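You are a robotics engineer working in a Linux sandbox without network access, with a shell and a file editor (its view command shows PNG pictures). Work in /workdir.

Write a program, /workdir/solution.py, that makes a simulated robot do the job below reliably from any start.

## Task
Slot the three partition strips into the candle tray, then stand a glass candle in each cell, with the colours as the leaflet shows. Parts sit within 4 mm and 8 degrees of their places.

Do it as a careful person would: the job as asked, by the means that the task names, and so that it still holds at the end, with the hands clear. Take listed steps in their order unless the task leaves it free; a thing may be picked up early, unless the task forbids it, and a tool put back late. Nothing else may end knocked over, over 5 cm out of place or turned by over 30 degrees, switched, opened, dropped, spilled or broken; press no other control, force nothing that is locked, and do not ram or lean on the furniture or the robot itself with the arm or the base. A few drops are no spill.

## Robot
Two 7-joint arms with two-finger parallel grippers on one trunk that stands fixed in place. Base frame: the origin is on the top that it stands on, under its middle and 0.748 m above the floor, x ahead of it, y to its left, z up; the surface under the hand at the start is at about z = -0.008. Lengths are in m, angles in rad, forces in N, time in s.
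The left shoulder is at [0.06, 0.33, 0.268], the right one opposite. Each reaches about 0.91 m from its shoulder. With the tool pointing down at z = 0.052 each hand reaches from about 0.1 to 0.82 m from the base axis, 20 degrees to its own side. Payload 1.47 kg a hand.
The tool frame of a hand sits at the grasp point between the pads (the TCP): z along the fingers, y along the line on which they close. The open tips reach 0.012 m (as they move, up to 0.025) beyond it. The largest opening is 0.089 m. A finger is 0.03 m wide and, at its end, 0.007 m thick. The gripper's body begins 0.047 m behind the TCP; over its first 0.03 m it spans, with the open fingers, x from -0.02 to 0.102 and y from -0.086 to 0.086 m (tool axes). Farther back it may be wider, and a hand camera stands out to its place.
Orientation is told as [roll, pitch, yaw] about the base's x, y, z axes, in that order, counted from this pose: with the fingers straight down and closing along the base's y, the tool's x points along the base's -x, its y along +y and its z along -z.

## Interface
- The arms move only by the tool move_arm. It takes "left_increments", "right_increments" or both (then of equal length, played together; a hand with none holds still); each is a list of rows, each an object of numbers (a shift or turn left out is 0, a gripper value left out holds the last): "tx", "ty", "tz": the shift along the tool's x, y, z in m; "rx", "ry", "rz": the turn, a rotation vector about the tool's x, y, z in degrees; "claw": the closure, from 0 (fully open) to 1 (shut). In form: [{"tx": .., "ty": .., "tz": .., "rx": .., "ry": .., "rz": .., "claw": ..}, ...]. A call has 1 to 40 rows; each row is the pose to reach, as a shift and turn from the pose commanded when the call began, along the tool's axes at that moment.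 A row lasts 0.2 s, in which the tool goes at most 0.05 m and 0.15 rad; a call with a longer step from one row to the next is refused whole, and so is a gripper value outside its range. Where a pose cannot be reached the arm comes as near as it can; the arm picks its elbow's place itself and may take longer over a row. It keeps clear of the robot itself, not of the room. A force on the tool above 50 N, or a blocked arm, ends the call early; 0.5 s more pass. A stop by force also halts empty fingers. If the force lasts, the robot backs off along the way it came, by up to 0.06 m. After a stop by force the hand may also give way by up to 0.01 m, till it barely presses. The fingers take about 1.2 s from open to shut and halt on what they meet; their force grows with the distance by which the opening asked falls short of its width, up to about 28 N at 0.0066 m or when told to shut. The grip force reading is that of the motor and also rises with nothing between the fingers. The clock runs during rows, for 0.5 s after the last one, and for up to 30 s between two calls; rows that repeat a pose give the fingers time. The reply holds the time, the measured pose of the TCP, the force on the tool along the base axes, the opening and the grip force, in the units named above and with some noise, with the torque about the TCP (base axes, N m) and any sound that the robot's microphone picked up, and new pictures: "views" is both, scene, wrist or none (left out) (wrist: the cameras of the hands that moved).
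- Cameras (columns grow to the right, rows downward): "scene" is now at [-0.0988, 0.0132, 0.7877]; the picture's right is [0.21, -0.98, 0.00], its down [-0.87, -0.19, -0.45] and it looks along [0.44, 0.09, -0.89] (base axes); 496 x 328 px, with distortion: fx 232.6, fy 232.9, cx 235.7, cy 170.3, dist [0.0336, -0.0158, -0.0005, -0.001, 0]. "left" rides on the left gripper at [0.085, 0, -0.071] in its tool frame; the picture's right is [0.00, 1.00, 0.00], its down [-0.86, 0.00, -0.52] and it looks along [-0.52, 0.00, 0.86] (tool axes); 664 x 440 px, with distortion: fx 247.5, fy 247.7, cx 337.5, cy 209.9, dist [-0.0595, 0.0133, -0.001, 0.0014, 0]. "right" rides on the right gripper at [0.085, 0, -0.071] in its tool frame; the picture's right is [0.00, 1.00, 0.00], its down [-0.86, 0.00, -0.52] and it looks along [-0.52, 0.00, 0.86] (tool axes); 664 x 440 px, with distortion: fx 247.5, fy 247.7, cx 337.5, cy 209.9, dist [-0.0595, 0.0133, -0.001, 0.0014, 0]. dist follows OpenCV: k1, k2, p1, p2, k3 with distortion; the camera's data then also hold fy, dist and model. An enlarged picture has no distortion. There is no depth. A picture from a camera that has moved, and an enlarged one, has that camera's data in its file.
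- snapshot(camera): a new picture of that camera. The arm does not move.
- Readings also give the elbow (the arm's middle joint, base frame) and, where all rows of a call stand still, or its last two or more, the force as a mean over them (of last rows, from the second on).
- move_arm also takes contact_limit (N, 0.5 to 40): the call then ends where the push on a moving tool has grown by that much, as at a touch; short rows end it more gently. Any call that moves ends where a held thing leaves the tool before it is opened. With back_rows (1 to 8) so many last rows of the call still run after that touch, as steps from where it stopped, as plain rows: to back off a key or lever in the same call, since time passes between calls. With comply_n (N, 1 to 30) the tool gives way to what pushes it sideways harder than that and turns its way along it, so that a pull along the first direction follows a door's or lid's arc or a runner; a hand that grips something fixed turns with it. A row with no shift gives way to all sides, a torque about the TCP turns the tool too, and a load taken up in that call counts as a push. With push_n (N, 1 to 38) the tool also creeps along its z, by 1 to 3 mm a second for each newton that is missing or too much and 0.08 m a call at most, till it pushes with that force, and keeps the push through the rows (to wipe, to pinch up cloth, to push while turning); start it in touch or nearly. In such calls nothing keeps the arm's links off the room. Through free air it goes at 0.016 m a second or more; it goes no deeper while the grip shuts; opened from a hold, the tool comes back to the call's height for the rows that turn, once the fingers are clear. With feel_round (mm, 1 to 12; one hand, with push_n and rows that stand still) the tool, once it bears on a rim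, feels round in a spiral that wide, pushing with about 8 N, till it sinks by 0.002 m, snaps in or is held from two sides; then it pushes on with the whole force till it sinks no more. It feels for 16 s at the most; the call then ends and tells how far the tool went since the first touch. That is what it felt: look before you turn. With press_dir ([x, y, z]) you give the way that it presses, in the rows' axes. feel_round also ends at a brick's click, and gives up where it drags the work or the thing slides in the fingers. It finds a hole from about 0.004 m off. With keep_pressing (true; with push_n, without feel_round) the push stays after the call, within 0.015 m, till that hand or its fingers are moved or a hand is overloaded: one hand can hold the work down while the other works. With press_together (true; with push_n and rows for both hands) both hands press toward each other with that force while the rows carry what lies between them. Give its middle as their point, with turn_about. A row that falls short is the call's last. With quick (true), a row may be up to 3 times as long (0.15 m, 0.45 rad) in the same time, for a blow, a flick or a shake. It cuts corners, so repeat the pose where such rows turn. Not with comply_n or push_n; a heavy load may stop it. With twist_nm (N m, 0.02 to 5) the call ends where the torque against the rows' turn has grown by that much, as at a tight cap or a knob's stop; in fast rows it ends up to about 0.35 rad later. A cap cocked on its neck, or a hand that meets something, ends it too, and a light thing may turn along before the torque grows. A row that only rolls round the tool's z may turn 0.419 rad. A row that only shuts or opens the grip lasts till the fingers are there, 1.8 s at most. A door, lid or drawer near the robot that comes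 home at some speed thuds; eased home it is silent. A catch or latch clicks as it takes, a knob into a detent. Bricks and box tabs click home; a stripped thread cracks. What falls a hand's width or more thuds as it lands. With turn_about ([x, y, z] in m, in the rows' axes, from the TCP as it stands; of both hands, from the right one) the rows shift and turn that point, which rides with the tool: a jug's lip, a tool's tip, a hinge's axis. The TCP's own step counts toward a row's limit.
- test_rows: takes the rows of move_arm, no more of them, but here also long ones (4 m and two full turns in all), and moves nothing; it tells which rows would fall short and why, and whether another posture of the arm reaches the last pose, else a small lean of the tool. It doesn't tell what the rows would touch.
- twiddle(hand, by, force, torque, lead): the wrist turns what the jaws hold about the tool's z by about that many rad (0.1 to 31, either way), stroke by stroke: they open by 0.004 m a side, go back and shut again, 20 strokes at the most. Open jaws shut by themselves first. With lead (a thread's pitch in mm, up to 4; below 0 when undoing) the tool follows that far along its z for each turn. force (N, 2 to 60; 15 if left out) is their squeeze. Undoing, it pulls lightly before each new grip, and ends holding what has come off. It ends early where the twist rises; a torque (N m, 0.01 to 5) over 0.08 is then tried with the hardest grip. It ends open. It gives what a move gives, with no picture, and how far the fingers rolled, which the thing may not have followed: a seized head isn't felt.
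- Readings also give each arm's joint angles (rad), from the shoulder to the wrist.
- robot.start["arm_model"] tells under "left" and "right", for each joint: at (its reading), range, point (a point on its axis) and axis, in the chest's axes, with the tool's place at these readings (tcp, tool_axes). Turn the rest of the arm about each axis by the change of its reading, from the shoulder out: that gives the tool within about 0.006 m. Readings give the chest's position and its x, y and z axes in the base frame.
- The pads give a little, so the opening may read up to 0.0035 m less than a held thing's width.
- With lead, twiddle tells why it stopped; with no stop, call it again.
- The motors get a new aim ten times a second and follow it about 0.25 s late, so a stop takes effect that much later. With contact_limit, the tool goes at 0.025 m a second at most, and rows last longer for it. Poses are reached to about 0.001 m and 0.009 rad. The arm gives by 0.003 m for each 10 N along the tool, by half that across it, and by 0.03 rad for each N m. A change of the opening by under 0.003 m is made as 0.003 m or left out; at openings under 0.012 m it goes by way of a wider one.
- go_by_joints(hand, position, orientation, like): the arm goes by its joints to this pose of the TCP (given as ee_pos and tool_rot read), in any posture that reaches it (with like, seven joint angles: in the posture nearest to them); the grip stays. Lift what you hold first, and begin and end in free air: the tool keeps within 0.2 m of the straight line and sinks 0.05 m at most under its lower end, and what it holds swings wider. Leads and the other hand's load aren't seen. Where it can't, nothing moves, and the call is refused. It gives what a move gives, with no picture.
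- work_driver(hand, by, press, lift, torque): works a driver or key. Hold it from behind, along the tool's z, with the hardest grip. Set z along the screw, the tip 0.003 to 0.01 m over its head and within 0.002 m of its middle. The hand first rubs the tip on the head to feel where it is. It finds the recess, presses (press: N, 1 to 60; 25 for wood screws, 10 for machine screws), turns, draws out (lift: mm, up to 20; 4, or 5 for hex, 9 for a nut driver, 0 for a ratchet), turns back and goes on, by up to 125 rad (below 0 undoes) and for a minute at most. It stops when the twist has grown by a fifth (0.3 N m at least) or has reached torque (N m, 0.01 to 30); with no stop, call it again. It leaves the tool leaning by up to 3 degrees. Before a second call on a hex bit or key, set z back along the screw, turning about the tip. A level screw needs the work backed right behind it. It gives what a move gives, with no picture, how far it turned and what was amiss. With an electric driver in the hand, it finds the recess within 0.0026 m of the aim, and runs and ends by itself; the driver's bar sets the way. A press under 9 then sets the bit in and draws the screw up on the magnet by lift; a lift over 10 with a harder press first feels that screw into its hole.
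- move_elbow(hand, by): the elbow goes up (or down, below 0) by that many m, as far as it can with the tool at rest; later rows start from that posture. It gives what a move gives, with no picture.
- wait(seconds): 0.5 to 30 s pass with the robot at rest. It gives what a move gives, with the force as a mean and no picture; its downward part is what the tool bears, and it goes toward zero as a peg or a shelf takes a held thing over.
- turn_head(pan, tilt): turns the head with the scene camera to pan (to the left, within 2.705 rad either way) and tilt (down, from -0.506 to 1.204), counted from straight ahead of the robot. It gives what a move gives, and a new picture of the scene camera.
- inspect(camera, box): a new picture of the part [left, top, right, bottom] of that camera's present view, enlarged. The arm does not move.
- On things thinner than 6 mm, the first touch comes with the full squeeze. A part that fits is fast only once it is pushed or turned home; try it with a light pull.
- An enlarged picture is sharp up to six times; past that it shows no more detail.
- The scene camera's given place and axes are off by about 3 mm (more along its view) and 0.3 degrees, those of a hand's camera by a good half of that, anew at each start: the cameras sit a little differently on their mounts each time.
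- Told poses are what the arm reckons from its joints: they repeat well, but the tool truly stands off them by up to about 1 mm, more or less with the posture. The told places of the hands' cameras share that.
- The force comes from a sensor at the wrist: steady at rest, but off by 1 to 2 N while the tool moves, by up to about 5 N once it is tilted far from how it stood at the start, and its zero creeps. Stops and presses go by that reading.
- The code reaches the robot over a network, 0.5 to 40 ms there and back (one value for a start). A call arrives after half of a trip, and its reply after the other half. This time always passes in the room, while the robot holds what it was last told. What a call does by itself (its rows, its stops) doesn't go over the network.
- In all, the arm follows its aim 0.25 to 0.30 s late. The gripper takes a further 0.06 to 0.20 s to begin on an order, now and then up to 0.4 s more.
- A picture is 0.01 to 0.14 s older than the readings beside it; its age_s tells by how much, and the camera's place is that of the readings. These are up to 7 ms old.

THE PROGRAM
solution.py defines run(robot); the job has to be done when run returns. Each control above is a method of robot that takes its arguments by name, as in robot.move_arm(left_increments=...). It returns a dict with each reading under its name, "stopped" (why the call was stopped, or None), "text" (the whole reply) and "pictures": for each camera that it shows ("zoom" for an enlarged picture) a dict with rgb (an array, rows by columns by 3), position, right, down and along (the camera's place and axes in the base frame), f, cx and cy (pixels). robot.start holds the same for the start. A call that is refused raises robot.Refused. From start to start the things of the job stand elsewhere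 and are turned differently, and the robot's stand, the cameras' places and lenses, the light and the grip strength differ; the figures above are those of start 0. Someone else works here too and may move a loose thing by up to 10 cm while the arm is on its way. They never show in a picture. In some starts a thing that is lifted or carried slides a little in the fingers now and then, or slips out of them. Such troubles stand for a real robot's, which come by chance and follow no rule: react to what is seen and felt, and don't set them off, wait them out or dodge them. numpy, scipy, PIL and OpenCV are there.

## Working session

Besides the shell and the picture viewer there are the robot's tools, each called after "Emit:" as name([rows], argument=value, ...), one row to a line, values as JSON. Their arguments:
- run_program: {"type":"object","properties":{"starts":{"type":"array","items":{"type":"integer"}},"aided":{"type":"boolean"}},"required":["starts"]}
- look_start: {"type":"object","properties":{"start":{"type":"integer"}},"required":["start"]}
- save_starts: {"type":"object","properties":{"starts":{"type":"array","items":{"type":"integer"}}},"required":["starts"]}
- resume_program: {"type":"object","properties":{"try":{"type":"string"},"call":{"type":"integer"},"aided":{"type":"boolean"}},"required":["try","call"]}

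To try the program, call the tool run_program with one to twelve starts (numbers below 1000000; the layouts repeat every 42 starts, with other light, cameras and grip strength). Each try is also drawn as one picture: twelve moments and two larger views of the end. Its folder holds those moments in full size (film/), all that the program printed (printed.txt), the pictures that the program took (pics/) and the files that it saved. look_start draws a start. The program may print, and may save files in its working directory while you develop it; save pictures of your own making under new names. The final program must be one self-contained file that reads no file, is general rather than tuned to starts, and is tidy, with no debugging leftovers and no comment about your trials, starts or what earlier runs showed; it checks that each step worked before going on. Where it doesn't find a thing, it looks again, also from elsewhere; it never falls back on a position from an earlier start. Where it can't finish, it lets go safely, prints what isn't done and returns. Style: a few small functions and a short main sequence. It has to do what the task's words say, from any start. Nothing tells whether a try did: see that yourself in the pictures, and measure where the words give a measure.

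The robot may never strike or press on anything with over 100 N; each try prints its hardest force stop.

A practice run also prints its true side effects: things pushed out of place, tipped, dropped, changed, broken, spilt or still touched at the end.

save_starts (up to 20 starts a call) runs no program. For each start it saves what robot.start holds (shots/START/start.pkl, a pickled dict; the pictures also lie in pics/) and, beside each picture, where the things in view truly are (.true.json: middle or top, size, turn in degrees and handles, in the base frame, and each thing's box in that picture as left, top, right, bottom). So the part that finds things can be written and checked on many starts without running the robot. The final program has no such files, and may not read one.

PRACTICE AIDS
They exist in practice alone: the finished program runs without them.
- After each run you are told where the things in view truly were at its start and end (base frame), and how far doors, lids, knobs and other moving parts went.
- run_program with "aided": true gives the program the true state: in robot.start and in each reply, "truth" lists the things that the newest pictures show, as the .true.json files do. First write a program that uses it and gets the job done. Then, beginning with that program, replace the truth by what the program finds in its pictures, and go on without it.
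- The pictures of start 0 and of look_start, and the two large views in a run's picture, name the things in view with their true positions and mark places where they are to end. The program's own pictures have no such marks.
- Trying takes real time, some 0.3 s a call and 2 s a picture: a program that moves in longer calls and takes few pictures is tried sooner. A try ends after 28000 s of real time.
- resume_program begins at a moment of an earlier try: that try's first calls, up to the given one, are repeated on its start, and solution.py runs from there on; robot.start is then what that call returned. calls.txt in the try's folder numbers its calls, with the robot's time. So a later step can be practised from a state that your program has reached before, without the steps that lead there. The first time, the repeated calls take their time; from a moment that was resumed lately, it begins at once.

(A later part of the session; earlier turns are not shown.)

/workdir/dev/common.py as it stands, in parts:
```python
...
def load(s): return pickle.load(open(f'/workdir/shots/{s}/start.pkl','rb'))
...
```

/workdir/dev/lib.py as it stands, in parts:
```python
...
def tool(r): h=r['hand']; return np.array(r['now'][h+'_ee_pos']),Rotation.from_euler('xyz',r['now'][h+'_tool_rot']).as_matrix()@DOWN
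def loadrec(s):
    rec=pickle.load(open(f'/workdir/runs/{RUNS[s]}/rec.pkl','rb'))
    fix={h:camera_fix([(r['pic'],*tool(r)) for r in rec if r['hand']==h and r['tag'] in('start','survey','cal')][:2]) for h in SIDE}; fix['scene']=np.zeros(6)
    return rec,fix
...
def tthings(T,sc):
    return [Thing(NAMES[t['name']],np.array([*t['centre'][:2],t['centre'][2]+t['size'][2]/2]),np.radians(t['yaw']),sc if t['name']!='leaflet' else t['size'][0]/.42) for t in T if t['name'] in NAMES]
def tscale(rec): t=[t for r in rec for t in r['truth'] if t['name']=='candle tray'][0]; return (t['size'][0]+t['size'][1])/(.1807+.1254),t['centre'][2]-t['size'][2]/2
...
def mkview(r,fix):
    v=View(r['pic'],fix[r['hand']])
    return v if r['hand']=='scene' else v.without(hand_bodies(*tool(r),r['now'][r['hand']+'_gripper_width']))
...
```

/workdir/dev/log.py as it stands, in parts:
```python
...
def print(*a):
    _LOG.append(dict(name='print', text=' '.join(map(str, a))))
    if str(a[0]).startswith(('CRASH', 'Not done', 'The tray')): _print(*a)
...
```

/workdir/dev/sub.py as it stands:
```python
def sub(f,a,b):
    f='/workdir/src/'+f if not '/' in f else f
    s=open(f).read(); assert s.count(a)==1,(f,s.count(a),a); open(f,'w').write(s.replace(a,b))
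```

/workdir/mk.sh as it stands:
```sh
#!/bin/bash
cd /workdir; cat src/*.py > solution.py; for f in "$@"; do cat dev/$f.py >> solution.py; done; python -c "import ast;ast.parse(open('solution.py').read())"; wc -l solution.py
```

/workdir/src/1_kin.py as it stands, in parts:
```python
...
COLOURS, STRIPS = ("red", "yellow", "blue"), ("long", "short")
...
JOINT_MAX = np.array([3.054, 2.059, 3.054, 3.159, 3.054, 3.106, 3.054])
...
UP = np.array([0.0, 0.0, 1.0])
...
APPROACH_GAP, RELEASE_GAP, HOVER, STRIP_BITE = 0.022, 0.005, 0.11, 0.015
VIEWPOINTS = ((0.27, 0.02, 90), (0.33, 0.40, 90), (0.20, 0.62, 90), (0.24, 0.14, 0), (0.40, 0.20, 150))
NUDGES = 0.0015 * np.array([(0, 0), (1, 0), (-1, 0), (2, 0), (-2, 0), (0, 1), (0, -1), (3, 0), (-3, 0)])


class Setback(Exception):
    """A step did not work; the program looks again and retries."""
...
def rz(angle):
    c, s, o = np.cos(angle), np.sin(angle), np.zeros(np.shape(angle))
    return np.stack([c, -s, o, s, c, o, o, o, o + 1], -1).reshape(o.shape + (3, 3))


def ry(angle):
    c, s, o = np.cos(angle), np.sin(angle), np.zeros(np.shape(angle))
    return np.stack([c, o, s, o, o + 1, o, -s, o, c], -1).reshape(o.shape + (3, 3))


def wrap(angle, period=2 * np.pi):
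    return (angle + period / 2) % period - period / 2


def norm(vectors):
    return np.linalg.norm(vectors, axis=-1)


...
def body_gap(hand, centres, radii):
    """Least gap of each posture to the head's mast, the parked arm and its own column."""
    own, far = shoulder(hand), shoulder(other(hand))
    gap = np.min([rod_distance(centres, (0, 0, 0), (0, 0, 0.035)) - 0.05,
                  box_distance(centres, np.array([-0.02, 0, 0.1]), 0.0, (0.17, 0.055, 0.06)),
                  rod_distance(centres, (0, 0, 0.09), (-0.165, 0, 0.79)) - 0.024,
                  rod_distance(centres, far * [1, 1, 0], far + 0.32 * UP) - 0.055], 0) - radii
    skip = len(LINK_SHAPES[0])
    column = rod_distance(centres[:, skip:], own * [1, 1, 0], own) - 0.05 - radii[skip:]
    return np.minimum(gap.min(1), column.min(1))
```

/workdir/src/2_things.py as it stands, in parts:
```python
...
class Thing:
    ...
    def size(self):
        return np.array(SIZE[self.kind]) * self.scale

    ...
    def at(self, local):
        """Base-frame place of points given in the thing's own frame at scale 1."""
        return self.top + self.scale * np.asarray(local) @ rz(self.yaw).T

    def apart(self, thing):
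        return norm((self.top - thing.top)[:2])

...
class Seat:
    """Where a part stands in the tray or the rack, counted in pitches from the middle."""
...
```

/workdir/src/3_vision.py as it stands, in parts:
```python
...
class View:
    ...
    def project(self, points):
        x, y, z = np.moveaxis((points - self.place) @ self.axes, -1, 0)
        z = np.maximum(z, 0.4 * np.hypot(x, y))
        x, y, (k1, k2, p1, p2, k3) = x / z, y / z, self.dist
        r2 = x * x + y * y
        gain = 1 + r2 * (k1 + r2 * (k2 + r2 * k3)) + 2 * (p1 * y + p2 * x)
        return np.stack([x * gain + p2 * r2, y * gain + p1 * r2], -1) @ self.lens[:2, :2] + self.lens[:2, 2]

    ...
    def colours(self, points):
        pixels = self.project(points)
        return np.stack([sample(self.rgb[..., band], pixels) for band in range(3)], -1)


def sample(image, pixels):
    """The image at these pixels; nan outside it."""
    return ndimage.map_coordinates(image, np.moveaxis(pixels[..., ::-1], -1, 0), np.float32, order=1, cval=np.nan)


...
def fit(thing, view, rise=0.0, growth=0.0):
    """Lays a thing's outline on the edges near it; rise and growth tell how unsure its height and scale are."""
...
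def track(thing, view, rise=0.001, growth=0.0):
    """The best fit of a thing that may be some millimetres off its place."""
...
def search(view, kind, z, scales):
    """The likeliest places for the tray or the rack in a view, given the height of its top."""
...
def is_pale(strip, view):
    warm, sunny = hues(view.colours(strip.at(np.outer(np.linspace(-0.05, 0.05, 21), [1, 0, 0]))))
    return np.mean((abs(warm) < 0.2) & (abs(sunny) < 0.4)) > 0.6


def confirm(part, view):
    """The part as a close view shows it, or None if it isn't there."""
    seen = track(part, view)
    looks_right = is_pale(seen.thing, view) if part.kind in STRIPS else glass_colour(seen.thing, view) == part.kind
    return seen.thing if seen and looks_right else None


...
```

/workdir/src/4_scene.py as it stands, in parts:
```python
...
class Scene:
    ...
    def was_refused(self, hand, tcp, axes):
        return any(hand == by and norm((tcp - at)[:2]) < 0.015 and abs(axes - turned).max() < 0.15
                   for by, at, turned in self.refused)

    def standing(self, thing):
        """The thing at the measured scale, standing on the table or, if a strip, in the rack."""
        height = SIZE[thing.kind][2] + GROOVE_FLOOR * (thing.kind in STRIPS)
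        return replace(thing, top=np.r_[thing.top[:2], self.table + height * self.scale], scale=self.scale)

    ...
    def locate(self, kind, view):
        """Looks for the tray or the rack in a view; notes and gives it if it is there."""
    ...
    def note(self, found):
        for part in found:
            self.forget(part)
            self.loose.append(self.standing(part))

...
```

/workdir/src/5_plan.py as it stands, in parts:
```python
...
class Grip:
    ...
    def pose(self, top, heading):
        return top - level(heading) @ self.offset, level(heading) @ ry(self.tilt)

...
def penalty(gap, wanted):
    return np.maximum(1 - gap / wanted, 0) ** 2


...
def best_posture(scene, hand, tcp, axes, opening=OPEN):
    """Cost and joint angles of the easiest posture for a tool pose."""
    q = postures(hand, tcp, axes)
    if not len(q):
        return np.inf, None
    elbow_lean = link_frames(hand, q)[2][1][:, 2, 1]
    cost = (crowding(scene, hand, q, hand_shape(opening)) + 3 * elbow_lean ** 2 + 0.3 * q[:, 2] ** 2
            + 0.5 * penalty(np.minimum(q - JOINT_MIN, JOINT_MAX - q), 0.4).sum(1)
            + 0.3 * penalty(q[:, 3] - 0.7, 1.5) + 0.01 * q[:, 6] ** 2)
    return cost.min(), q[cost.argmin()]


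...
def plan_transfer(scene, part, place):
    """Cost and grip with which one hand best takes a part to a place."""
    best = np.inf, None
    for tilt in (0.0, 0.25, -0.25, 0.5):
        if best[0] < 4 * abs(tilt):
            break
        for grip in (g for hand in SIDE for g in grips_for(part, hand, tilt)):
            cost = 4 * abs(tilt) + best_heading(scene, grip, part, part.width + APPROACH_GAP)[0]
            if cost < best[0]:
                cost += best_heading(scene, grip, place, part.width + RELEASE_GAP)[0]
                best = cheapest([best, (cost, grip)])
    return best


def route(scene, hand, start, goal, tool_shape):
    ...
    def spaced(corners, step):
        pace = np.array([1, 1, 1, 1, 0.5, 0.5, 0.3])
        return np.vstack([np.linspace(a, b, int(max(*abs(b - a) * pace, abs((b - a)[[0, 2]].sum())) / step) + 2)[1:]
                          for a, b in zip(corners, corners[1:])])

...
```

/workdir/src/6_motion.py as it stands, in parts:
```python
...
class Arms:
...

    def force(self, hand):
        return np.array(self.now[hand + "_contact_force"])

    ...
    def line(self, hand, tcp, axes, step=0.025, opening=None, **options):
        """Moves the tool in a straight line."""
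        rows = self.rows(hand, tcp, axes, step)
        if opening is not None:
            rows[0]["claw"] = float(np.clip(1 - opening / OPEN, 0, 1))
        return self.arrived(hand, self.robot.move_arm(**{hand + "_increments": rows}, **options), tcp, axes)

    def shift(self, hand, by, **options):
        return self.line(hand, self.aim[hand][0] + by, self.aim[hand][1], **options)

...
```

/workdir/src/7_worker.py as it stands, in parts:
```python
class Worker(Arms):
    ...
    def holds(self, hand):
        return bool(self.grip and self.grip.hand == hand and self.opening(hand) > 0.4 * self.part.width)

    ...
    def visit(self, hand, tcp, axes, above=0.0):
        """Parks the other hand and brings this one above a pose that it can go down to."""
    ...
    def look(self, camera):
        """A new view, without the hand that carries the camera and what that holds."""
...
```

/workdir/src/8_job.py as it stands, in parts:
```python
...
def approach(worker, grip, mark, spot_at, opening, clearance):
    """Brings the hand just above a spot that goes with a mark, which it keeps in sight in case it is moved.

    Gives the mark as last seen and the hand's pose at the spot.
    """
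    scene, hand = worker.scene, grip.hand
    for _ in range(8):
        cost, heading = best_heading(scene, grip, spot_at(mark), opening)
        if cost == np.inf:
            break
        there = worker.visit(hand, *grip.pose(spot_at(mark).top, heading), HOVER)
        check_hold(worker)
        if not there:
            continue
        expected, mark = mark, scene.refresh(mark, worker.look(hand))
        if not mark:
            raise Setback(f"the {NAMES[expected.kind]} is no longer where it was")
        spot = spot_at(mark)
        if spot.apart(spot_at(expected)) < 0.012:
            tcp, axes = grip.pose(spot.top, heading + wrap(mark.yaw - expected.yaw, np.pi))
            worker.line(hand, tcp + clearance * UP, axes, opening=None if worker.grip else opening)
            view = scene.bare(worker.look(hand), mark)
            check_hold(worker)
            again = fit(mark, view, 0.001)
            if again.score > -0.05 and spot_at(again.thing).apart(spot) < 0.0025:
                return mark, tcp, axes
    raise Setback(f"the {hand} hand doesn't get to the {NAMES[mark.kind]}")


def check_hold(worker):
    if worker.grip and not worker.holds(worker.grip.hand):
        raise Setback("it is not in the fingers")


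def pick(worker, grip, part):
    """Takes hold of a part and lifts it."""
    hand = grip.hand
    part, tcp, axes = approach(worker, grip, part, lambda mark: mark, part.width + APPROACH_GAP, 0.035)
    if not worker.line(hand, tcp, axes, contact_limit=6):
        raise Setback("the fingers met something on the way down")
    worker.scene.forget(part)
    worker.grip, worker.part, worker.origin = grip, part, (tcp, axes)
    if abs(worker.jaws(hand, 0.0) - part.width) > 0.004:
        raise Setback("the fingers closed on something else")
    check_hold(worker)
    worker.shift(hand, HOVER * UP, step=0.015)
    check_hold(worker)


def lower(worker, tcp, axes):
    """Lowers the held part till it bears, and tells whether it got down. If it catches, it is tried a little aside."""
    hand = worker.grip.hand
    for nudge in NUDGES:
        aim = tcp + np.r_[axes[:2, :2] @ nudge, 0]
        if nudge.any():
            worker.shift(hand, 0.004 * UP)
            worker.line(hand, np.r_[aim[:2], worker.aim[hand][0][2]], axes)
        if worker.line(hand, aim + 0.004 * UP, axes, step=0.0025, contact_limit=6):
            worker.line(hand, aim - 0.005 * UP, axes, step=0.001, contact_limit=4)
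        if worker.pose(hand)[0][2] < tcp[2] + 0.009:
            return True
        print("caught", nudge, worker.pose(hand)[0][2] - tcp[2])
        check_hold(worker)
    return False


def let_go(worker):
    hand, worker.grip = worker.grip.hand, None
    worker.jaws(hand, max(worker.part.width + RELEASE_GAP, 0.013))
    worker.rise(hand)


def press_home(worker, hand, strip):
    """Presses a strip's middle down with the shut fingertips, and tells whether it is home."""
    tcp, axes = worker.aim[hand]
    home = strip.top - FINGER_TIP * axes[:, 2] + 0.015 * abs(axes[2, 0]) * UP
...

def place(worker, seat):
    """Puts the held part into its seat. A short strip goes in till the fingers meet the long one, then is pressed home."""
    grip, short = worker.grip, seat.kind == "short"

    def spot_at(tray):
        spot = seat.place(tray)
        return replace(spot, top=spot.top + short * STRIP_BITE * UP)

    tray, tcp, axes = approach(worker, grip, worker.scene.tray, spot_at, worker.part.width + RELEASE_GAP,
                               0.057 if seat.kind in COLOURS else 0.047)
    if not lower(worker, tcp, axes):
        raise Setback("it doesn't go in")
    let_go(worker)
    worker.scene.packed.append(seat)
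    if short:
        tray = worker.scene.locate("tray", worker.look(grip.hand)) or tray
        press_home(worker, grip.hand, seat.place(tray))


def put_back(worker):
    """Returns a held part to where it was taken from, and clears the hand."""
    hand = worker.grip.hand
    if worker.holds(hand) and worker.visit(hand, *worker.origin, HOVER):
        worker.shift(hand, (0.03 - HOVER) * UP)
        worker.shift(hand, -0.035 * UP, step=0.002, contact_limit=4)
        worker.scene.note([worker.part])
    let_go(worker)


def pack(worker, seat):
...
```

```bash
cd /workdir && python - <<'E'
exec(open('dev/sub.py').read())
import re
def repl(f,name,new):
    f='src/'+f; s=open(f).read(); m=re.search(r'^def %s\(.*?(?=^\n\n|\Z)'%name,s,re.S|re.M); open(f,'w').write(s[:m.start()]+new.lstrip('\n')+s[m.end():])
open('dev/sub.py','a').write('''
import re
def repl(f,name,new):
    f='/workdir/src/'+f; s=open(f).read(); m=re.search(r'^def %s\\(.*?(?=^\\n\\n|\\Z)'%name,s,re.S|re.M); open(f,'w').write(s[:m.start()]+new.lstrip('\\n')+s[m.end():])
''')
sub('1_kin.py','NUDGES = 0.0015 * np.array([(0, 0), (1, 0), (-1, 0), (2, 0), (-2, 0), (0, 1), (0, -1), (3, 0), (-3, 0)])\n','')
sub('1_kin.py','far + 0.32 * UP) - 0.055]','far + 0.32 * UP) - 0.07]')
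sub('5_plan.py','+ 0.3 * penalty(q[:, 3] - 0.7, 1.5) + 0.01','+ 0.3 * penalty(q[:, 3] - 0.7, 1.5) + 5 * penalty(JOINT_MAX[3] - q[:, 3], 0.15) + 0.01')
sub('5_plan.py','''    for tilt in (0.0, 0.25, -0.25, 0.5):
        if best[0] < 4 * abs(tilt):''','''    for tilt in (0.0, 0.25, -0.25, 0.5, 0.7):
        if best[0] < 3 * abs(tilt):''')
sub('5_plan.py','cost = 4 * abs(tilt) +','cost = 3 * abs(tilt) +')
sub('5_plan.py','np.array([1, 1, 1, 1, 0.5, 0.5, 0.3])','np.array([1, 1, 1, 1, 0.7, 0.7, 0.5])')
sub('5_plan.py','1.25)','0.7)')
sub('4_scene.py','abs(axes - turned).max() < 0.15','abs(axes - turned).max() < 0.4 and abs(axes - turned)[2, 0] < 0.1')
sub('4_scene.py','''< 0.015 and abs(axes - turned).max() < 0.4 and''','''< 0.015
                   and abs(axes - turned).max() < 0.4 and''')
sub('6_motion.py','''    def force(self, hand):
        return np.array(self.now[hand + "_contact_force"])''','''    def load(self, hand):
        return np.array([self.now[hand + "_contact_force"], self.now[hand + "_moment"]])''')
repl('8_job.py','lower','''
def lower(worker, tcp, axes):
    """Lowers the held part gently, and tells whether it got down.

    Where it catches, it is eased the way that it is pushed, and away from the end that bears.
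    """
    hand, reach, aim = worker.grip.hand, worker.part.size[0] / 2, tcp[:2]
    step = 0.0008 if worker.part.kind in STRIPS else 0.0016
    free = worker.load(hand)
    for _ in range(14):
        depth = max(worker.aim[hand][0][2] - 39 * step, tcp[2] - 0.005)
        clear = worker.line(hand, np.r_[aim, depth], axes, step, contact_limit=3)
        if worker.pose(hand)[0][2] < tcp[2] + (0.0 if clear else 0.01):
            return True
        check_hold(worker)
        if worker.now["stopped"]:
            worker.shift(hand, -0.0008 * UP)
            force, moment = worker.load(hand) - free
            aim = worker.aim[hand][0][:2]
            print("caught", ((worker.pose(hand)[0] - tcp) @ axes * 1000).round(1), (force @ axes).round(1), (moment @ axes * 1000).round())
            if force[2] > 0.8:
                aim = aim + (0.002 * force - 0.0009 * np.cross(UP, moment) / reach)[:2] / max(force[2], 1.5)
                worker.shift(hand, 0.003 * UP)
                worker.line(hand, np.r_[aim, worker.aim[hand][0][2]], axes)
    return False
''')
sub('8_job.py','''    worker.grip, worker.part, worker.origin = grip, part, (tcp, axes)
''','''    miss = (tcp - worker.pose(hand)[0]) @ axes @ ry(-grip.tilt) * [1, 0, 1]
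    worker.grip, worker.part, worker.origin = replace(grip, offset=grip.offset + miss), part, (tcp, axes)
''')
sub('8_job.py','''            if again.score > -0.05 and spot_at(again.thing).apart(spot) < 0.0025:
                return mark, tcp, axes
''','''            if again.score > -0.05 and spot_at(again.thing).apart(spot) < 0.0025:
                mark = scene.standing(again.thing) if again and again.score > 0.1 else mark
                return mark, *grip.pose(spot_at(mark).top, heading + mark.yaw - expected.yaw)
''')
sub('8_job.py','heading + wrap(mark.yaw - expected.yaw, np.pi))','heading + mark.yaw - expected.yaw)')
sub('8_job.py','''    for _ in range(8):
        cost, heading''','''    for _ in range(5):
        cost, heading''')
repl('8_job.py','place','''
def place(worker, seat):
    """Puts the held part into its seat; a short strip as far as the fingers clear the long one."""
    def spot_at(tray):
        spot = seat.place(tray)
        return replace(spot, top=spot.top + (seat.kind == "short") * STRIP_BITE * UP)

    _, tcp, axes = approach(worker, worker.grip, worker.scene.tray, spot_at, worker.part.width + RELEASE_GAP,
                            {"long": 0.05, "short": 0.042}.get(seat.kind, 0.057))
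    if not lower(worker, tcp, axes):
        raise Setback("it doesn't go in")
    let_go(worker)


def is_seated(worker, seat, hand):
    """Checks from above that a seat is filled, and a strip's also by touch."""
    view = worker.look(hand)
    if not (tray := worker.scene.locate("tray", view)):
        return False
    if seat.kind in STRIPS:
        return is_pale(seat.place(tray), view) and press_home(worker, hand, seat.place(tray))
    candle = confirm(seat.place(tray), view)
    return bool(candle) and candle.apart(seat.place(tray)) < 0.006
''')
repl('8_job.py','put_back','''
def put_back(worker):
    """Returns a held part to where it was taken from, and clears the hand."""
    hand = worker.grip.hand
    if worker.holds(hand) and worker.visit(hand, *worker.origin, HOVER):
        worker.shift(hand, (0.03 - HOVER) * UP)
        lower(worker, *worker.origin)
        worker.scene.note([worker.part])
    let_go(worker)
''')
sub('8_job.py','''        check_hold(worker)
        if worker.now["stopped"]:''','''        if not worker.holds(hand):
            break
        if worker.now["stopped"]:''')
sub('8_job.py','''    place(worker, seat)

''','''    place(worker, seat)
    if not is_seated(worker, seat, grip.hand):
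        print("UNSEEN", seat)
    scene.packed.append(seat)

''')
E
./mk.sh log
cat > dev/t9.py <<'E'
exec(open('dev/lib.py').read())
for s in sys.argv[1:]:
    rec,fix=loadrec(int(s)); sc,table=tscale(rec); out=[]
    for r in rec[9:]:
        if r['tag'].endswith(('after','placehover')):
            v=mkview(r,fix); TT=tthings(r['truth'],sc); n=int(r['tag'][0]); T=[t for t in TT if t.kind=='tray'][0]; tcp=tool(r)[0]
            if n>2: continue
            T=track(T,v).thing; P=min([Seat('short' if n else 'long','tray',x,0,np.pi/2*(n>0)).place(T) for x in ((-.5,.5) if n else (0,))],key=lambda t:norm((t.top-tcp)[:2]-0))
            if r['tag'].endswith('hover'):
                if n!=1: continue
                P=max([Seat('short','tray',x,0,np.pi/2).place(T) for x in (-.5,.5)],key=P.apart)
            pts=P.at(np.outer(np.linspace(-0.05, 0.05, 21), [1, 0, 0])); pts=pts[sample(v.hidden,v.project(pts))==0]; side=rz(P.yaw)[:,1]*.004
            b=[v.colours(pts+k*side)[:,2] for k in (-1,0,1)]; S=fit(P,v)
            out.append('%s %s %.2f r%.1f'%(r['tag'][:3],'PF'[not is_pale(P,v)],S.score,np.nanmedian(b[1]/np.minimum(b[0],b[2]))))
    print(s,*out,sep=' | ')
E
python dev/t9.py 0 1 3 8 12 15 16 18
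```

```text
1157 solution.py
0 | 0 a P 0.40 r3.8 | 1 p F -0.49 r1.2 | 1 a P 0.18 r5.0 | 2 a P 0.40 r65.7
1 | 0 a P 0.40 r5.8 | 1 p F -0.26 r1.2 | 1 a P 0.40 r36.4 | 2 a P -0.04 r16.1
3 | 0 a P 0.39 r25.6 | 1 p F -0.40 r1.0 | 1 a P 0.40 r28.7 | 2 a P 0.40 r7.5
8 | 0 a P 0.40 r6.7 | 1 p F -0.39 r1.1 | 1 a P 0.40 r418.5 | 2 a P 0.18 r11.5
12 | 0 a P 0.40 r5.9 | 1 p F -0.39 r1.0 | 1 a P 0.13 r7.5 | 2 a P 0.40 r152.6
15 | 0 a P 0.40 r26.3 | 1 p F -0.49 r1.1 | 1 a P 0.33 r20.2 | 2 a P 0.40 r13.8
16 | 0 a P 0.40 r8.9 | 1 p F -0.42 r1.1 | 1 a P 0.40 r139.5 | 2 a P 0.19 r80.9
18 | 0 a P 0.39 r15.8 | 1 p F -0.49 r1.1 | 1 a P 0.40 r28.5 | 2 a P -0.04 r6.7/workdir/dev/t9.py:14: RuntimeWarning: divide by zero encountered in divide
  out.append('%s %s %.2f r%.1f'%(r['tag'][:3],'PF'[not is_pale(P,v)],S.score,np.nanmedian(b[1]/np.minimum(b[0],b[2]))))
```

Emit:
run_program(starts=[2,3,4,5,6,7,9,10,11,12,13,14], aided=true)

```text
start 2: the program ran to its end; ended at 456 s after 296 calls; force stops 0; side effects: none; picture: runs/016_start2/film.png
truly, at the start (base frame, m): candle tray middle [0.275, 0.057, 0.017], turned -84.0 degrees; long partition strip middle [0.288, 0.297, 0.027], turned -91.0 degrees; short partition strip middle [0.208, 0.299, 0.027], turned -91.0 degrees; short partition strip middle [0.248, 0.298, 0.027], turned -91.0 degrees; glass candle middle [0.397, 0.024, 0.032], turned 123.0 degrees; glass candle middle [0.151, -0.223, 0.032], turned -155.0 degrees; glass candle middle [0.299, -0.177, 0.032], turned -146.0 degrees; glass candle middle [0.127, -0.012, 0.032], turned 144.0 degrees; glass candle middle [0.15, -0.098, 0.032], turned 71.0 degrees; glass candle middle [0.371, 0.263, 0.032], turned -75.0 degrees; leaflet middle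 [0.563, 0.052, 0.132], turned -95.0 degrees
truly, at the end (base frame, m): candle tray middle [0.274, 0.059, 0.017], turned -84.0 degrees; long partition strip middle [0.274, 0.059, 0.025], turned -84.0 degrees; short partition strip middle [0.277, 0.031, 0.025], turned -174.0 degrees; short partition strip middle [0.271, 0.086, 0.025], turned -174.0 degrees; glass candle middle [0.295, 0.118, 0.036], turned 99.0 degrees; glass candle middle [0.302, 0.062, 0.036], turned 147.0 degrees; glass candle middle [0.308, 0.009, 0.036], turned 130.0 degrees; glass candle middle [0.24, 0.112, 0.036], turned -166.0 degrees; glass candle middle [0.247, 0.056, 0.036], turned 122.0 degrees; glass candle middle [0.253, 0.002, 0.036], turned -129.0 degrees; partition strip carton middle [0.67, -0.447, 0.065], turned -87.0 degrees
The tray is packed.
colours yrbybr table -0.0019 scale 0.9974 real 502 cpu 23

start 3: the program ran to its end; ended at 378 s after 243 calls; force stops 0; side effects: none; picture: runs/016_start3/film.png
truly, at the start (base frame, m): candle tray middle [0.265, 0.018, 0.016], turned -94.0 degrees; long partition strip middle [0.285, 0.217, 0.025], turned -88.0 degrees; short partition strip middle [0.21, 0.214, 0.025], turned -88.0 degrees; short partition strip middle [0.247, 0.216, 0.025], turned -88.0 degrees; glass candle middle [0.005, -0.101, 0.03], turned -3.0 degrees; glass candle middle [0.401, -0.105, 0.03], turned 113.0 degrees; glass candle middle [0.146, -0.226, 0.03], turned 81.0 degrees; glass candle middle [0.381, -0.19, 0.03], turned 41.0 degrees; glass candle middle [0.114, 0.091, 0.03], turned -108.0 degrees; glass candle middle [0.27, -0.144, 0.03], turned -165.0 degrees; leaflet middle [0.584, -0.045, 0.14], turned -79.0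 degrees
truly, at the end (base frame, m): candle tray middle [0.265, 0.024, 0.015], turned -94.0 degrees; long partition strip middle [0.265, 0.025, 0.023], turned -94.0 degrees; short partition strip middle [0.263, -0.001, 0.023], turned 176.0 degrees; short partition strip middle [0.267, 0.05, 0.023], turned 176.0 degrees; glass candle middle [0.294, 0.074, 0.033], turned 98.0 degrees; glass candle middle [0.239, 0.026, 0.033], turned 154.0 degrees; glass candle middle [0.287, -0.029, 0.033], turned -13.0 degrees; glass candle middle [0.243, 0.078, 0.033], turned 111.0 degrees; glass candle middle [0.292, 0.024, 0.033], turned -157.0 degrees; glass candle middle [0.236, -0.025, 0.033], turned -169.0 degrees; partition strip carton middle [0.719, -0.499, 0.07], turned -84.0 degrees
The tray is packed.
colours yrbybr table -0.0022 scale 0.9310 real 436 cpu 21

start 4: the program ran to its end; ended at 441 s after 277 calls; force stops 0; side effects: none; picture: runs/016_start4/film.png
truly, at the start (base frame, m): candle tray middle [0.261, 0.003, 0.017], turned -105.0 degrees; long partition strip middle [0.324, 0.209, 0.027], turned -94.0 degrees; short partition strip middle [0.247, 0.215, 0.027], turned -94.0 degrees; short partition strip middle [0.286, 0.212, 0.027], turned -94.0 degrees; glass candle middle [0.307, -0.161, 0.032], turned 24.0 degrees; glass candle middle [0.251, -0.239, 0.032], turned 38.0 degrees; glass candle middle [0.373, -0.228, 0.032], turned -6.0 degrees; glass candle middle [0.474, -0.285, 0.032], turned -127.0 degrees; glass candle middle [0.4, -0.132, 0.032], turned -21.0 degrees; glass candle middle [0.407, -0.04, 0.032], turned 73.0 degrees; leaflet middle [0.561, -0.026, 0.122], turned -90.0 degrees
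truly, at the end (base frame, m): candle tray middle [0.262, 0.004, 0.017], turned -105.0 degrees; long partition strip middle [0.262, 0.005, 0.025], turned -105.0 degrees; short partition strip middle [0.269, 0.03, 0.025], turned 165.0 degrees; short partition strip middle [0.255, -0.021, 0.025], turned -15.0 degrees; glass candle middle [0.301, 0.048, 0.036], turned 9.0 degrees; glass candle middle [0.288, -0.003, 0.036], turned 83.0 degrees; glass candle middle [0.25, 0.062, 0.036], turned 39.0 degrees; glass candle middle [0.274, -0.054, 0.036], turned 143.0 degrees; glass candle middle [0.237, 0.012, 0.036], turned -21.0 degrees; glass candle middle [0.223, -0.04, 0.036], turned 87.0 degrees; partition strip carton middle [0.672, -0.553, 0.066], turned -90.0 degrees
The tray is packed.
colours yrbybr table -0.0008 scale 0.9561 real 490 cpu 21

start 5: the program ran to its end; ended at 441 s after 287 calls; force stops 0; side effects: none; picture: runs/016_start5/film.png
truly, at the start (base frame, m): candle tray middle [0.277, -0.022, 0.019], turned -92.0 degrees; long partition strip middle [0.324, 0.199, 0.029], turned -92.0 degrees; short partition strip middle [0.238, 0.202, 0.029], turned -92.0 degrees; short partition strip middle [0.281, 0.201, 0.029], turned -92.0 degrees; glass candle middle [0.021, -0.197, 0.035], turned 76.0 degrees; glass candle middle [0.129, 0.03, 0.035], turned -88.0 degrees; glass candle middle [0.191, -0.254, 0.035], turned -74.0 degrees; glass candle middle [0.277, -0.287, 0.035], turned -144.0 degrees; glass candle middle [0.393, -0.096, 0.035], turned -110.0 degrees; glass candle middle [0.389, -0.317, 0.035], turned 40.0 degrees; leaflet middle [0.593, -0.153, 0.129], turned -98.0 degrees; partition strip carton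 middle [0.692, -0.551, 0.073], turned -88.0 degrees
truly, at the end (base frame, m): candle tray middle [0.278, -0.021, 0.019], turned -92.0 degrees; long partition strip middle [0.278, -0.021, 0.027], turned -92.0 degrees; short partition strip middle [0.276, -0.05, 0.027], turned 178.0 degrees; short partition strip middle [0.279, 0.009, 0.027], turned -2.0 degrees; glass candle middle [0.309, 0.037, 0.039], turned 94.0 degrees; glass candle middle [0.307, -0.021, 0.039], turned -74.0 degrees; glass candle middle [0.25, 0.038, 0.039], turned -149.0 degrees; glass candle middle [0.305, -0.082, 0.039], turned -86.0 degrees; glass candle middle [0.248, -0.019, 0.039], turned -16.0 degrees; glass candle middle [0.246, -0.078, 0.039], turned 128.0 degrees; partition strip carton middle [0.692, -0.551, 0.073], turned -88.0 degrees
The tray is packed.
colours yrbybr table -0.0016 scale 1.0644 real 487 cpu 20

start 6: the program ran to its end; ended at 350 s after 220 calls; force stops 0; side effects: none; picture: runs/016_start6/film.png
truly, at the start (base frame, m): candle tray middle [0.329, -0.11, 0.013], turned -8.0 degrees; long partition strip middle [0.294, 0.237, 0.023], turned -93.0 degrees; short partition strip middle [0.213, 0.24, 0.023], turned -93.0 degrees; short partition strip middle [0.253, 0.238, 0.023], turned -93.0 degrees; glass candle middle [0.179, -0.21, 0.028], turned 30.0 degrees; glass candle middle [0.138, 0.039, 0.028], turned 33.0 degrees; glass candle middle [0.271, -0.279, 0.028], turned 176.0 degrees; glass candle middle [0.106, -0.093, 0.028], turned 175.0 degrees; glass candle middle [0.184, -0.077, 0.028], turned 141.0 degrees; glass candle middle [0.073, -0.199, 0.028], turned 149.0 degrees; leaflet middle [0.566, 0.039,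 0.127], turned -98.0 degrees; partition strip carton middle [0.659, -0.516, 0.068], turned -89.0 degrees
truly, at the end (base frame, m): candle tray middle [0.331, -0.11, 0.013], turned -8.0 degrees; long partition strip middle [0.331, -0.11, 0.021], turned -8.0 degrees; short partition strip middle [0.358, -0.114, 0.021], turned -98.0 degrees; short partition strip middle [0.303, -0.106, 0.021], turned -98.0 degrees; glass candle middle [0.383, -0.145, 0.032], turned 82.0 degrees; glass candle middle [0.336, -0.082, 0.032], turned 85.0 degrees; glass candle middle [0.39, -0.09, 0.032], turned 93.0 degrees; glass candle middle [0.272, -0.129, 0.032], turned -134.0 degrees; glass candle middle [0.327, -0.137, 0.032], turned 103.0 degrees; glass candle middle [0.279, -0.075, 0.032], turned -159.0 degrees; partition strip carton middle [0.659, -0.516, 0.068], turned -89.0 degrees
The tray is packed.
colours yrbybr table -0.0064 scale 1.0030 real 418 cpu 19

start 7: the program ran to its end; ended at 532 s after 332 calls; force stops 0; side effects: none; picture: runs/016_start7/film.png
truly, at the start (base frame, m): candle tray middle [0.216, -0.343, 0.014], turned 83.0 degrees; long partition strip middle [0.108, -0.545, 0.024], turned 85.0 degrees; short partition strip middle [0.183, -0.551, 0.024], turned 85.0 degrees; short partition strip middle [0.146, -0.548, 0.024], turned 85.0 degrees; glass candle middle [0.105, 0.029, 0.028], turned 167.0 degrees; glass candle middle [0.263, -0.113, 0.028], turned 59.0 degrees; glass candle middle [0.068, -0.219, 0.028], turned -33.0 degrees; glass candle middle [0.346, 0.024, 0.028], turned 104.0 degrees; glass candle middle [0.28, -0.205, 0.028], turned 178.0 degrees; glass candle middle [0.366, -0.13, 0.028],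 turned -60.0 degrees
truly, at the end (base frame, m): candle tray middle [0.215, -0.345, 0.014], turned 83.0 degrees; long partition strip middle [0.215, -0.345, 0.022], turned -97.0 degrees; short partition strip middle [0.218, -0.319, 0.022], turned 173.0 degrees; short partition strip middle [0.212, -0.37, 0.022], turned 173.0 degrees; glass candle middle [0.247, -0.296, 0.032], turned -171.0 degrees; glass candle middle [0.189, -0.341, 0.032], turned 127.0 degrees; glass candle middle [0.233, -0.399, 0.032], turned 49.0 degrees; glass candle middle [0.196, -0.29, 0.032], turned -173.0 degrees; glass candle middle [0.241, -0.348, 0.032], turned 139.0 degrees; glass candle middle [0.183, -0.393, 0.032], turned -52.0 degrees
The tray is packed.
colours yrbybr table -0.0042 scale 0.9415 real 573 cpu 28

start 9: the program ran to its end; ended at 1570 s after 1168 calls; force stops 0; side effects: none; picture: runs/016_start9/film.png
truly, at the start (base frame, m): candle tray middle [0.394, 0.108, 0.017], turned -96.0 degrees; long partition strip middle [0.331, 0.318, 0.028], turned -94.0 degrees; short partition strip middle [0.247, 0.323, 0.028], turned -94.0 degrees; short partition strip middle [0.289, 0.32, 0.028], turned -94.0 degrees; glass candle middle [0.091, -0.192, 0.033], turned -108.0 degrees; glass candle middle [0.094, -0.076, 0.033], turned -76.0 degrees; glass candle middle [0.386, -0.04, 0.033], turned 101.0 degrees; glass candle middle [0.126, 0.023, 0.033], turned -41.0 degrees; glass candle middle [0.192, -0.112, 0.033], turned -37.0 degrees; glass candle middle [0.193, -0.232, 0.033], turned -105.0 degrees; leaflet middle [0.597, 0.2, 0.135], turned -94.0 degrees; partition strip carton middle [0.683, -0.44, 0.064], turned -90.0 degrees
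truly, at the end (base frame, m): candle tray middle [0.395, 0.109, 0.017], turned -96.0 degrees; long partition strip middle [0.395, 0.108, 0.026], turned -96.0 degrees; short partition strip middle [0.393, 0.079, 0.026], turned 174.0 degrees; short partition strip middle [0.398, 0.138, 0.026], turned 174.0 degrees; glass candle middle [0.36, 0.055, 0.037], turned 126.0 degrees; glass candle middle [0.424, 0.105, 0.037], turned -22.0 degrees; glass candle middle [0.373, 0.17, 0.037], turned 95.0 degrees; glass candle middle [0.418, 0.048, 0.037], turned -83.0 degrees; glass candle middle [0.366, 0.112, 0.037], turned 47.0 degrees; glass candle middle [0.196, -0.168, 0.022], turned 177.0 degrees; partition strip carton middle [0.683, -0.44, 0.064], turned -90.0 degrees
Not done: red candle at (1, -0.5)
colours yrbybr table -0.0020 scale 1.0477 real 1488 cpu 78

start 10: the program ran to its end; ended at 270 s after 196 calls; force stops 0; side effects: none; picture: runs/016_start10/film.png
truly, at the start (base frame, m): candle tray middle [0.211, 0.212, 0.015], turned -174.0 degrees; long partition strip middle [0.274, 0.39, 0.025], turned -87.0 degrees; short partition strip middle [0.198, 0.385, 0.025], turned -87.0 degrees; short partition strip middle [0.236, 0.387, 0.025], turned -87.0 degrees; glass candle middle [0.122, -0.021, 0.029], turned 166.0 degrees; glass candle middle [0.422, 0.067, 0.029], turned 9.0 degrees; glass candle middle [0.242, -0.114, 0.029], turned -92.0 degrees; glass candle middle [0.204, 0.043, 0.029], turned -42.0 degrees; glass candle middle [0.014, -0.149, 0.029], turned -30.0 degrees; glass candle middle [0.394, 0.252, 0.029], turned -27.0 degrees; leaflet middle [0.597, 0.187, 0.136], turned -81.0 degrees
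truly, at the end (base frame, m): candle tray middle [0.211, 0.212, 0.015], turned -174.0 degrees; long partition strip middle [0.274, 0.39, 0.025], turned -87.0 degrees; short partition strip middle [0.198, 0.385, 0.025], turned -87.0 degrees; short partition strip middle [0.236, 0.387, 0.025], turned -87.0 degrees; glass candle middle [0.122, -0.021, 0.029], turned 166.0 degrees; glass candle middle [0.422, 0.067, 0.029], turned 9.0 degrees; glass candle middle [0.242, -0.114, 0.029], turned -92.0 degrees; glass candle middle [0.204, 0.043, 0.029], turned -42.0 degrees; glass candle middle [0.014, -0.149, 0.029], turned -30.0 degrees; glass candle middle [0.394, 0.252, 0.029], turned -27.0 degrees
Not done: long strip at (0, 0), short strip at (-0.5, 0), short strip at (0.5, 0), yellow candle at (0, 0.5), red candle at (-1, 0.5), blue candle at (1, 0.5), yellow candle at (0, -0.5), blue candle at (-1, -0.5), red candle at (1, -0.5)
colours yrbybr table -0.0032 scale 0.9509 real 269 cpu 24

start 11: the program ran to its end; ended at 555 s after 365 calls; force stops 0; side effects: none; picture: runs/016_start11/film.png
truly, at the start (base frame, m): candle tray middle [0.306, 0.164, 0.019], turned 164.0 degrees; long partition strip middle [0.327, 0.361, 0.029], turned -95.0 degrees; short partition strip middle [0.243, 0.368, 0.029], turned -95.0 degrees; short partition strip middle [0.285, 0.364, 0.029], turned -95.0 degrees; glass candle middle [0.03, -0.121, 0.035], turned 24.0 degrees; glass candle middle [0.199, -0.088, 0.035], turned -16.0 degrees; glass candle middle [0.385, 0.018, 0.035], turned 112.0 degrees; glass candle middle [0.375, -0.186, 0.035], turned 123.0 degrees; glass candle middle [0.165, -0.219, 0.035], turned -75.0 degrees; glass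 candle middle [0.283, -0.093, 0.035], turned -138.0 degrees; leaflet middle [0.584, -0.011, 0.122], turned -101.0 degrees
truly, at the end (base frame, m): candle tray middle [0.305, 0.165, 0.019], turned 164.0 degrees; long partition strip middle [0.305, 0.165, 0.027], turned 164.0 degrees; short partition strip middle [0.334, 0.157, 0.027], turned -106.0 degrees; short partition strip middle [0.278, 0.173, 0.027], turned -106.0 degrees; glass candle middle [0.354, 0.12, 0.039], turned 128.0 degrees; glass candle middle [0.298, 0.137, 0.039], turned 27.0 degrees; glass candle middle [0.241, 0.153, 0.039], turned 95.0 degrees; glass candle middle [0.37, 0.176, 0.039], turned 121.0 degrees; glass candle middle [0.314, 0.192, 0.039], turned 178.0 degrees; glass candle middle [0.257, 0.209, 0.039], turned -94.0 degrees; partition strip carton middle [0.665, -0.403, 0.066], turned -91.0 degrees
The tray is packed.
colours yrbybr table -0.0019 scale 1.0514 real 569 cpu 33

start 12: the program ran to its end; ended at 194 s after 136 calls; force stops 0; side effects: none; picture: runs/016_start12/film.png
truly, at the start (base frame, m): candle tray middle [0.271, 0.035, 0.015], turned -166.0 degrees; long partition strip middle [0.209, 0.212, 0.026], turned -85.0 degrees; short partition strip middle [0.126, 0.205, 0.026], turned -85.0 degrees; short partition strip middle [0.167, 0.208, 0.026], turned -85.0 degrees; glass candle middle [0.265, -0.128, 0.031], turned 47.0 degrees; glass candle middle [0.183, -0.123, 0.031], turned 164.0 degrees; glass candle middle [0.333, -0.257, 0.031], turned -174.0 degrees; glass candle middle [0.052, -0.141, 0.031], turned 146.0 degrees; glass candle middle [0.153, -0.239, 0.031], turned -127.0 degrees; glass candle middle [0.256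, -0.308, 0.031], turned -160.0 degrees; leaflet middle [0.526, -0.09, 0.126], turned -85.0 degrees; partition strip carton middle [0.667, -0.488, 0.062], turned -81.0 degrees
truly, at the end (base frame, m): candle tray middle [0.271, 0.035, 0.015], turned -166.0 degrees; long partition strip middle [0.209, 0.212, 0.026], turned -85.0 degrees; short partition strip middle [0.126, 0.205, 0.026], turned -85.0 degrees; short partition strip middle [0.167, 0.208, 0.026], turned -85.0 degrees; glass candle middle [0.265, -0.128, 0.031], turned 47.0 degrees; glass candle middle [0.183, -0.123, 0.031], turned 164.0 degrees; glass candle middle [0.333, -0.257, 0.031], turned -174.0 degrees; glass candle middle [0.052, -0.141, 0.031], turned 146.0 degrees; glass candle middle [0.153, -0.239, 0.031], turned -127.0 degrees; glass candle middle [0.256, -0.308, 0.031], turned -160.0 degrees; partition strip carton middle [0.667, -0.488, 0.062], turned -81.0 degrees
Not done: long strip at (0, 0), short strip at (-0.5, 0), short strip at (0.5, 0), yellow candle at (0, 0.5), red candle at (-1, 0.5), blue candle at (1, 0.5), yellow candle at (0, -0.5), blue candle at (-1, -0.5), red candle at (1, -0.5)
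colours yrbybr table -0.0045 scale 1.0230 real 196 cpu 18

start 13: the program ran to its end; ended at 275 s after 195 calls; force stops 0; side effects: none; picture: runs/016_start13/film.png
truly, at the start (base frame, m): candle tray middle [0.179, 0.157, 0.018], turned 150.0 degrees; long partition strip middle [0.288, 0.349, 0.028], turned -94.0 degrees; short partition strip middle [0.21, 0.354, 0.028], turned -94.0 degrees; short partition strip middle [0.249, 0.352, 0.028], turned -94.0 degrees; glass candle middle [0.338, 0.108, 0.032], turned -124.0 degrees; glass candle middle [0.213, -0.032, 0.032], turned -171.0 degrees; glass candle middle [0.239, -0.251, 0.032], turned -85.0 degrees; glass candle middle [0.121, -0.023, 0.032], turned 116.0 degrees; glass candle middle [0.134, -0.149, 0.032], turned 175.0 degrees; glass candle middle [0.357, -0.067, 0.032], turned -177.0 degrees; leaflet middle [0.56, 0.022, 0.136], turned -87.0 degrees
truly, at the end (base frame, m): candle tray middle [0.179, 0.157, 0.018], turned 150.0 degrees; long partition strip middle [0.288, 0.349, 0.028], turned -94.0 degrees; short partition strip middle [0.21, 0.354, 0.028], turned -94.0 degrees; short partition strip middle [0.249, 0.352, 0.028], turned -94.0 degrees; glass candle middle [0.338, 0.108, 0.032], turned -124.0 degrees; glass candle middle [0.213, -0.032, 0.032], turned -171.0 degrees; glass candle middle [0.239, -0.251, 0.032], turned -85.0 degrees; glass candle middle [0.121, -0.023, 0.032], turned 116.0 degrees; glass candle middle [0.134, -0.149, 0.032], turned 175.0 degrees; glass candle middle [0.357, -0.067, 0.032], turned -177.0 degrees; partition strip carton middle [0.642, -0.41, 0.065], turned -90.0 degrees
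Not done: long strip at (0, 0), short strip at (-0.5, 0), short strip at (0.5, 0), yellow candle at (0, 0.5), red candle at (-1, 0.5), blue candle at (1, 0.5), yellow candle at (0, -0.5), blue candle at (-1, -0.5), red candle at (1, -0.5)
colours yrbybr table 0.0001 scale 0.9641 real 269 cpu 25

start 14: the program ran to its end; ended at 236 s after 164 calls; force stops 0; side effects: none; picture: runs/016_start14/film.png
truly, at the start (base frame, m): candle tray middle [0.262, 0.011, 0.019], turned -91.0 degrees; long partition strip middle [0.28, 0.24, 0.029], turned -84.0 degrees; short partition strip middle [0.196, 0.231, 0.029], turned -84.0 degrees; short partition strip middle [0.238, 0.236, 0.029], turned -84.0 degrees; glass candle middle [0.239, -0.154, 0.035], turned 105.0 degrees; glass candle middle [0.396, 0.029, 0.035], turned 142.0 degrees; glass candle middle [0.415, -0.054, 0.035], turned 7.0 degrees; glass candle middle [0.131, -0.101, 0.035], turned -11.0 degrees; glass candle middle [0.153, 0.212, 0.035], turned 180.0 degrees; glass candle middle [0.233, -0.265, 0.035], turned 1.0 degrees; leaflet middle [0.604, -0.022, 0.133], turned -98.0 degrees
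truly, at the end (base frame, m): candle tray middle [0.263, 0.012, 0.019], turned -91.0 degrees; long partition strip middle [0.262, 0.013, 0.027], turned -91.0 degrees; short partition strip middle [0.196, 0.231, 0.029], turned -84.0 degrees; short partition strip middle [0.261, -0.017, 0.027], turned 179.0 degrees; glass candle middle [0.239, -0.154, 0.035], turned 105.0 degrees; glass candle middle [0.396, 0.029, 0.035], turned 142.0 degrees; glass candle middle [0.415, -0.054, 0.035], turned 7.0 degrees; glass candle middle [0.131, -0.101, 0.035], turned -11.0 degrees; glass candle middle [0.153, 0.212, 0.035], turned 179.0 degrees; glass candle middle [0.233, -0.265, 0.035], turned 1.0 degrees; partition strip carton middle [0.748, -0.453, 0.066], turned -80.0 degrees
Not done: short strip at (0.5, 0), yellow candle at (0, 0.5), red candle at (-1, 0.5), blue candle at (1, 0.5), yellow candle at (0, -0.5), blue candle at (-1, -0.5), red candle at (1, -0.5)
colours yrbybr table -0.0022 scale 1.0512 real 267 cpu 15
```

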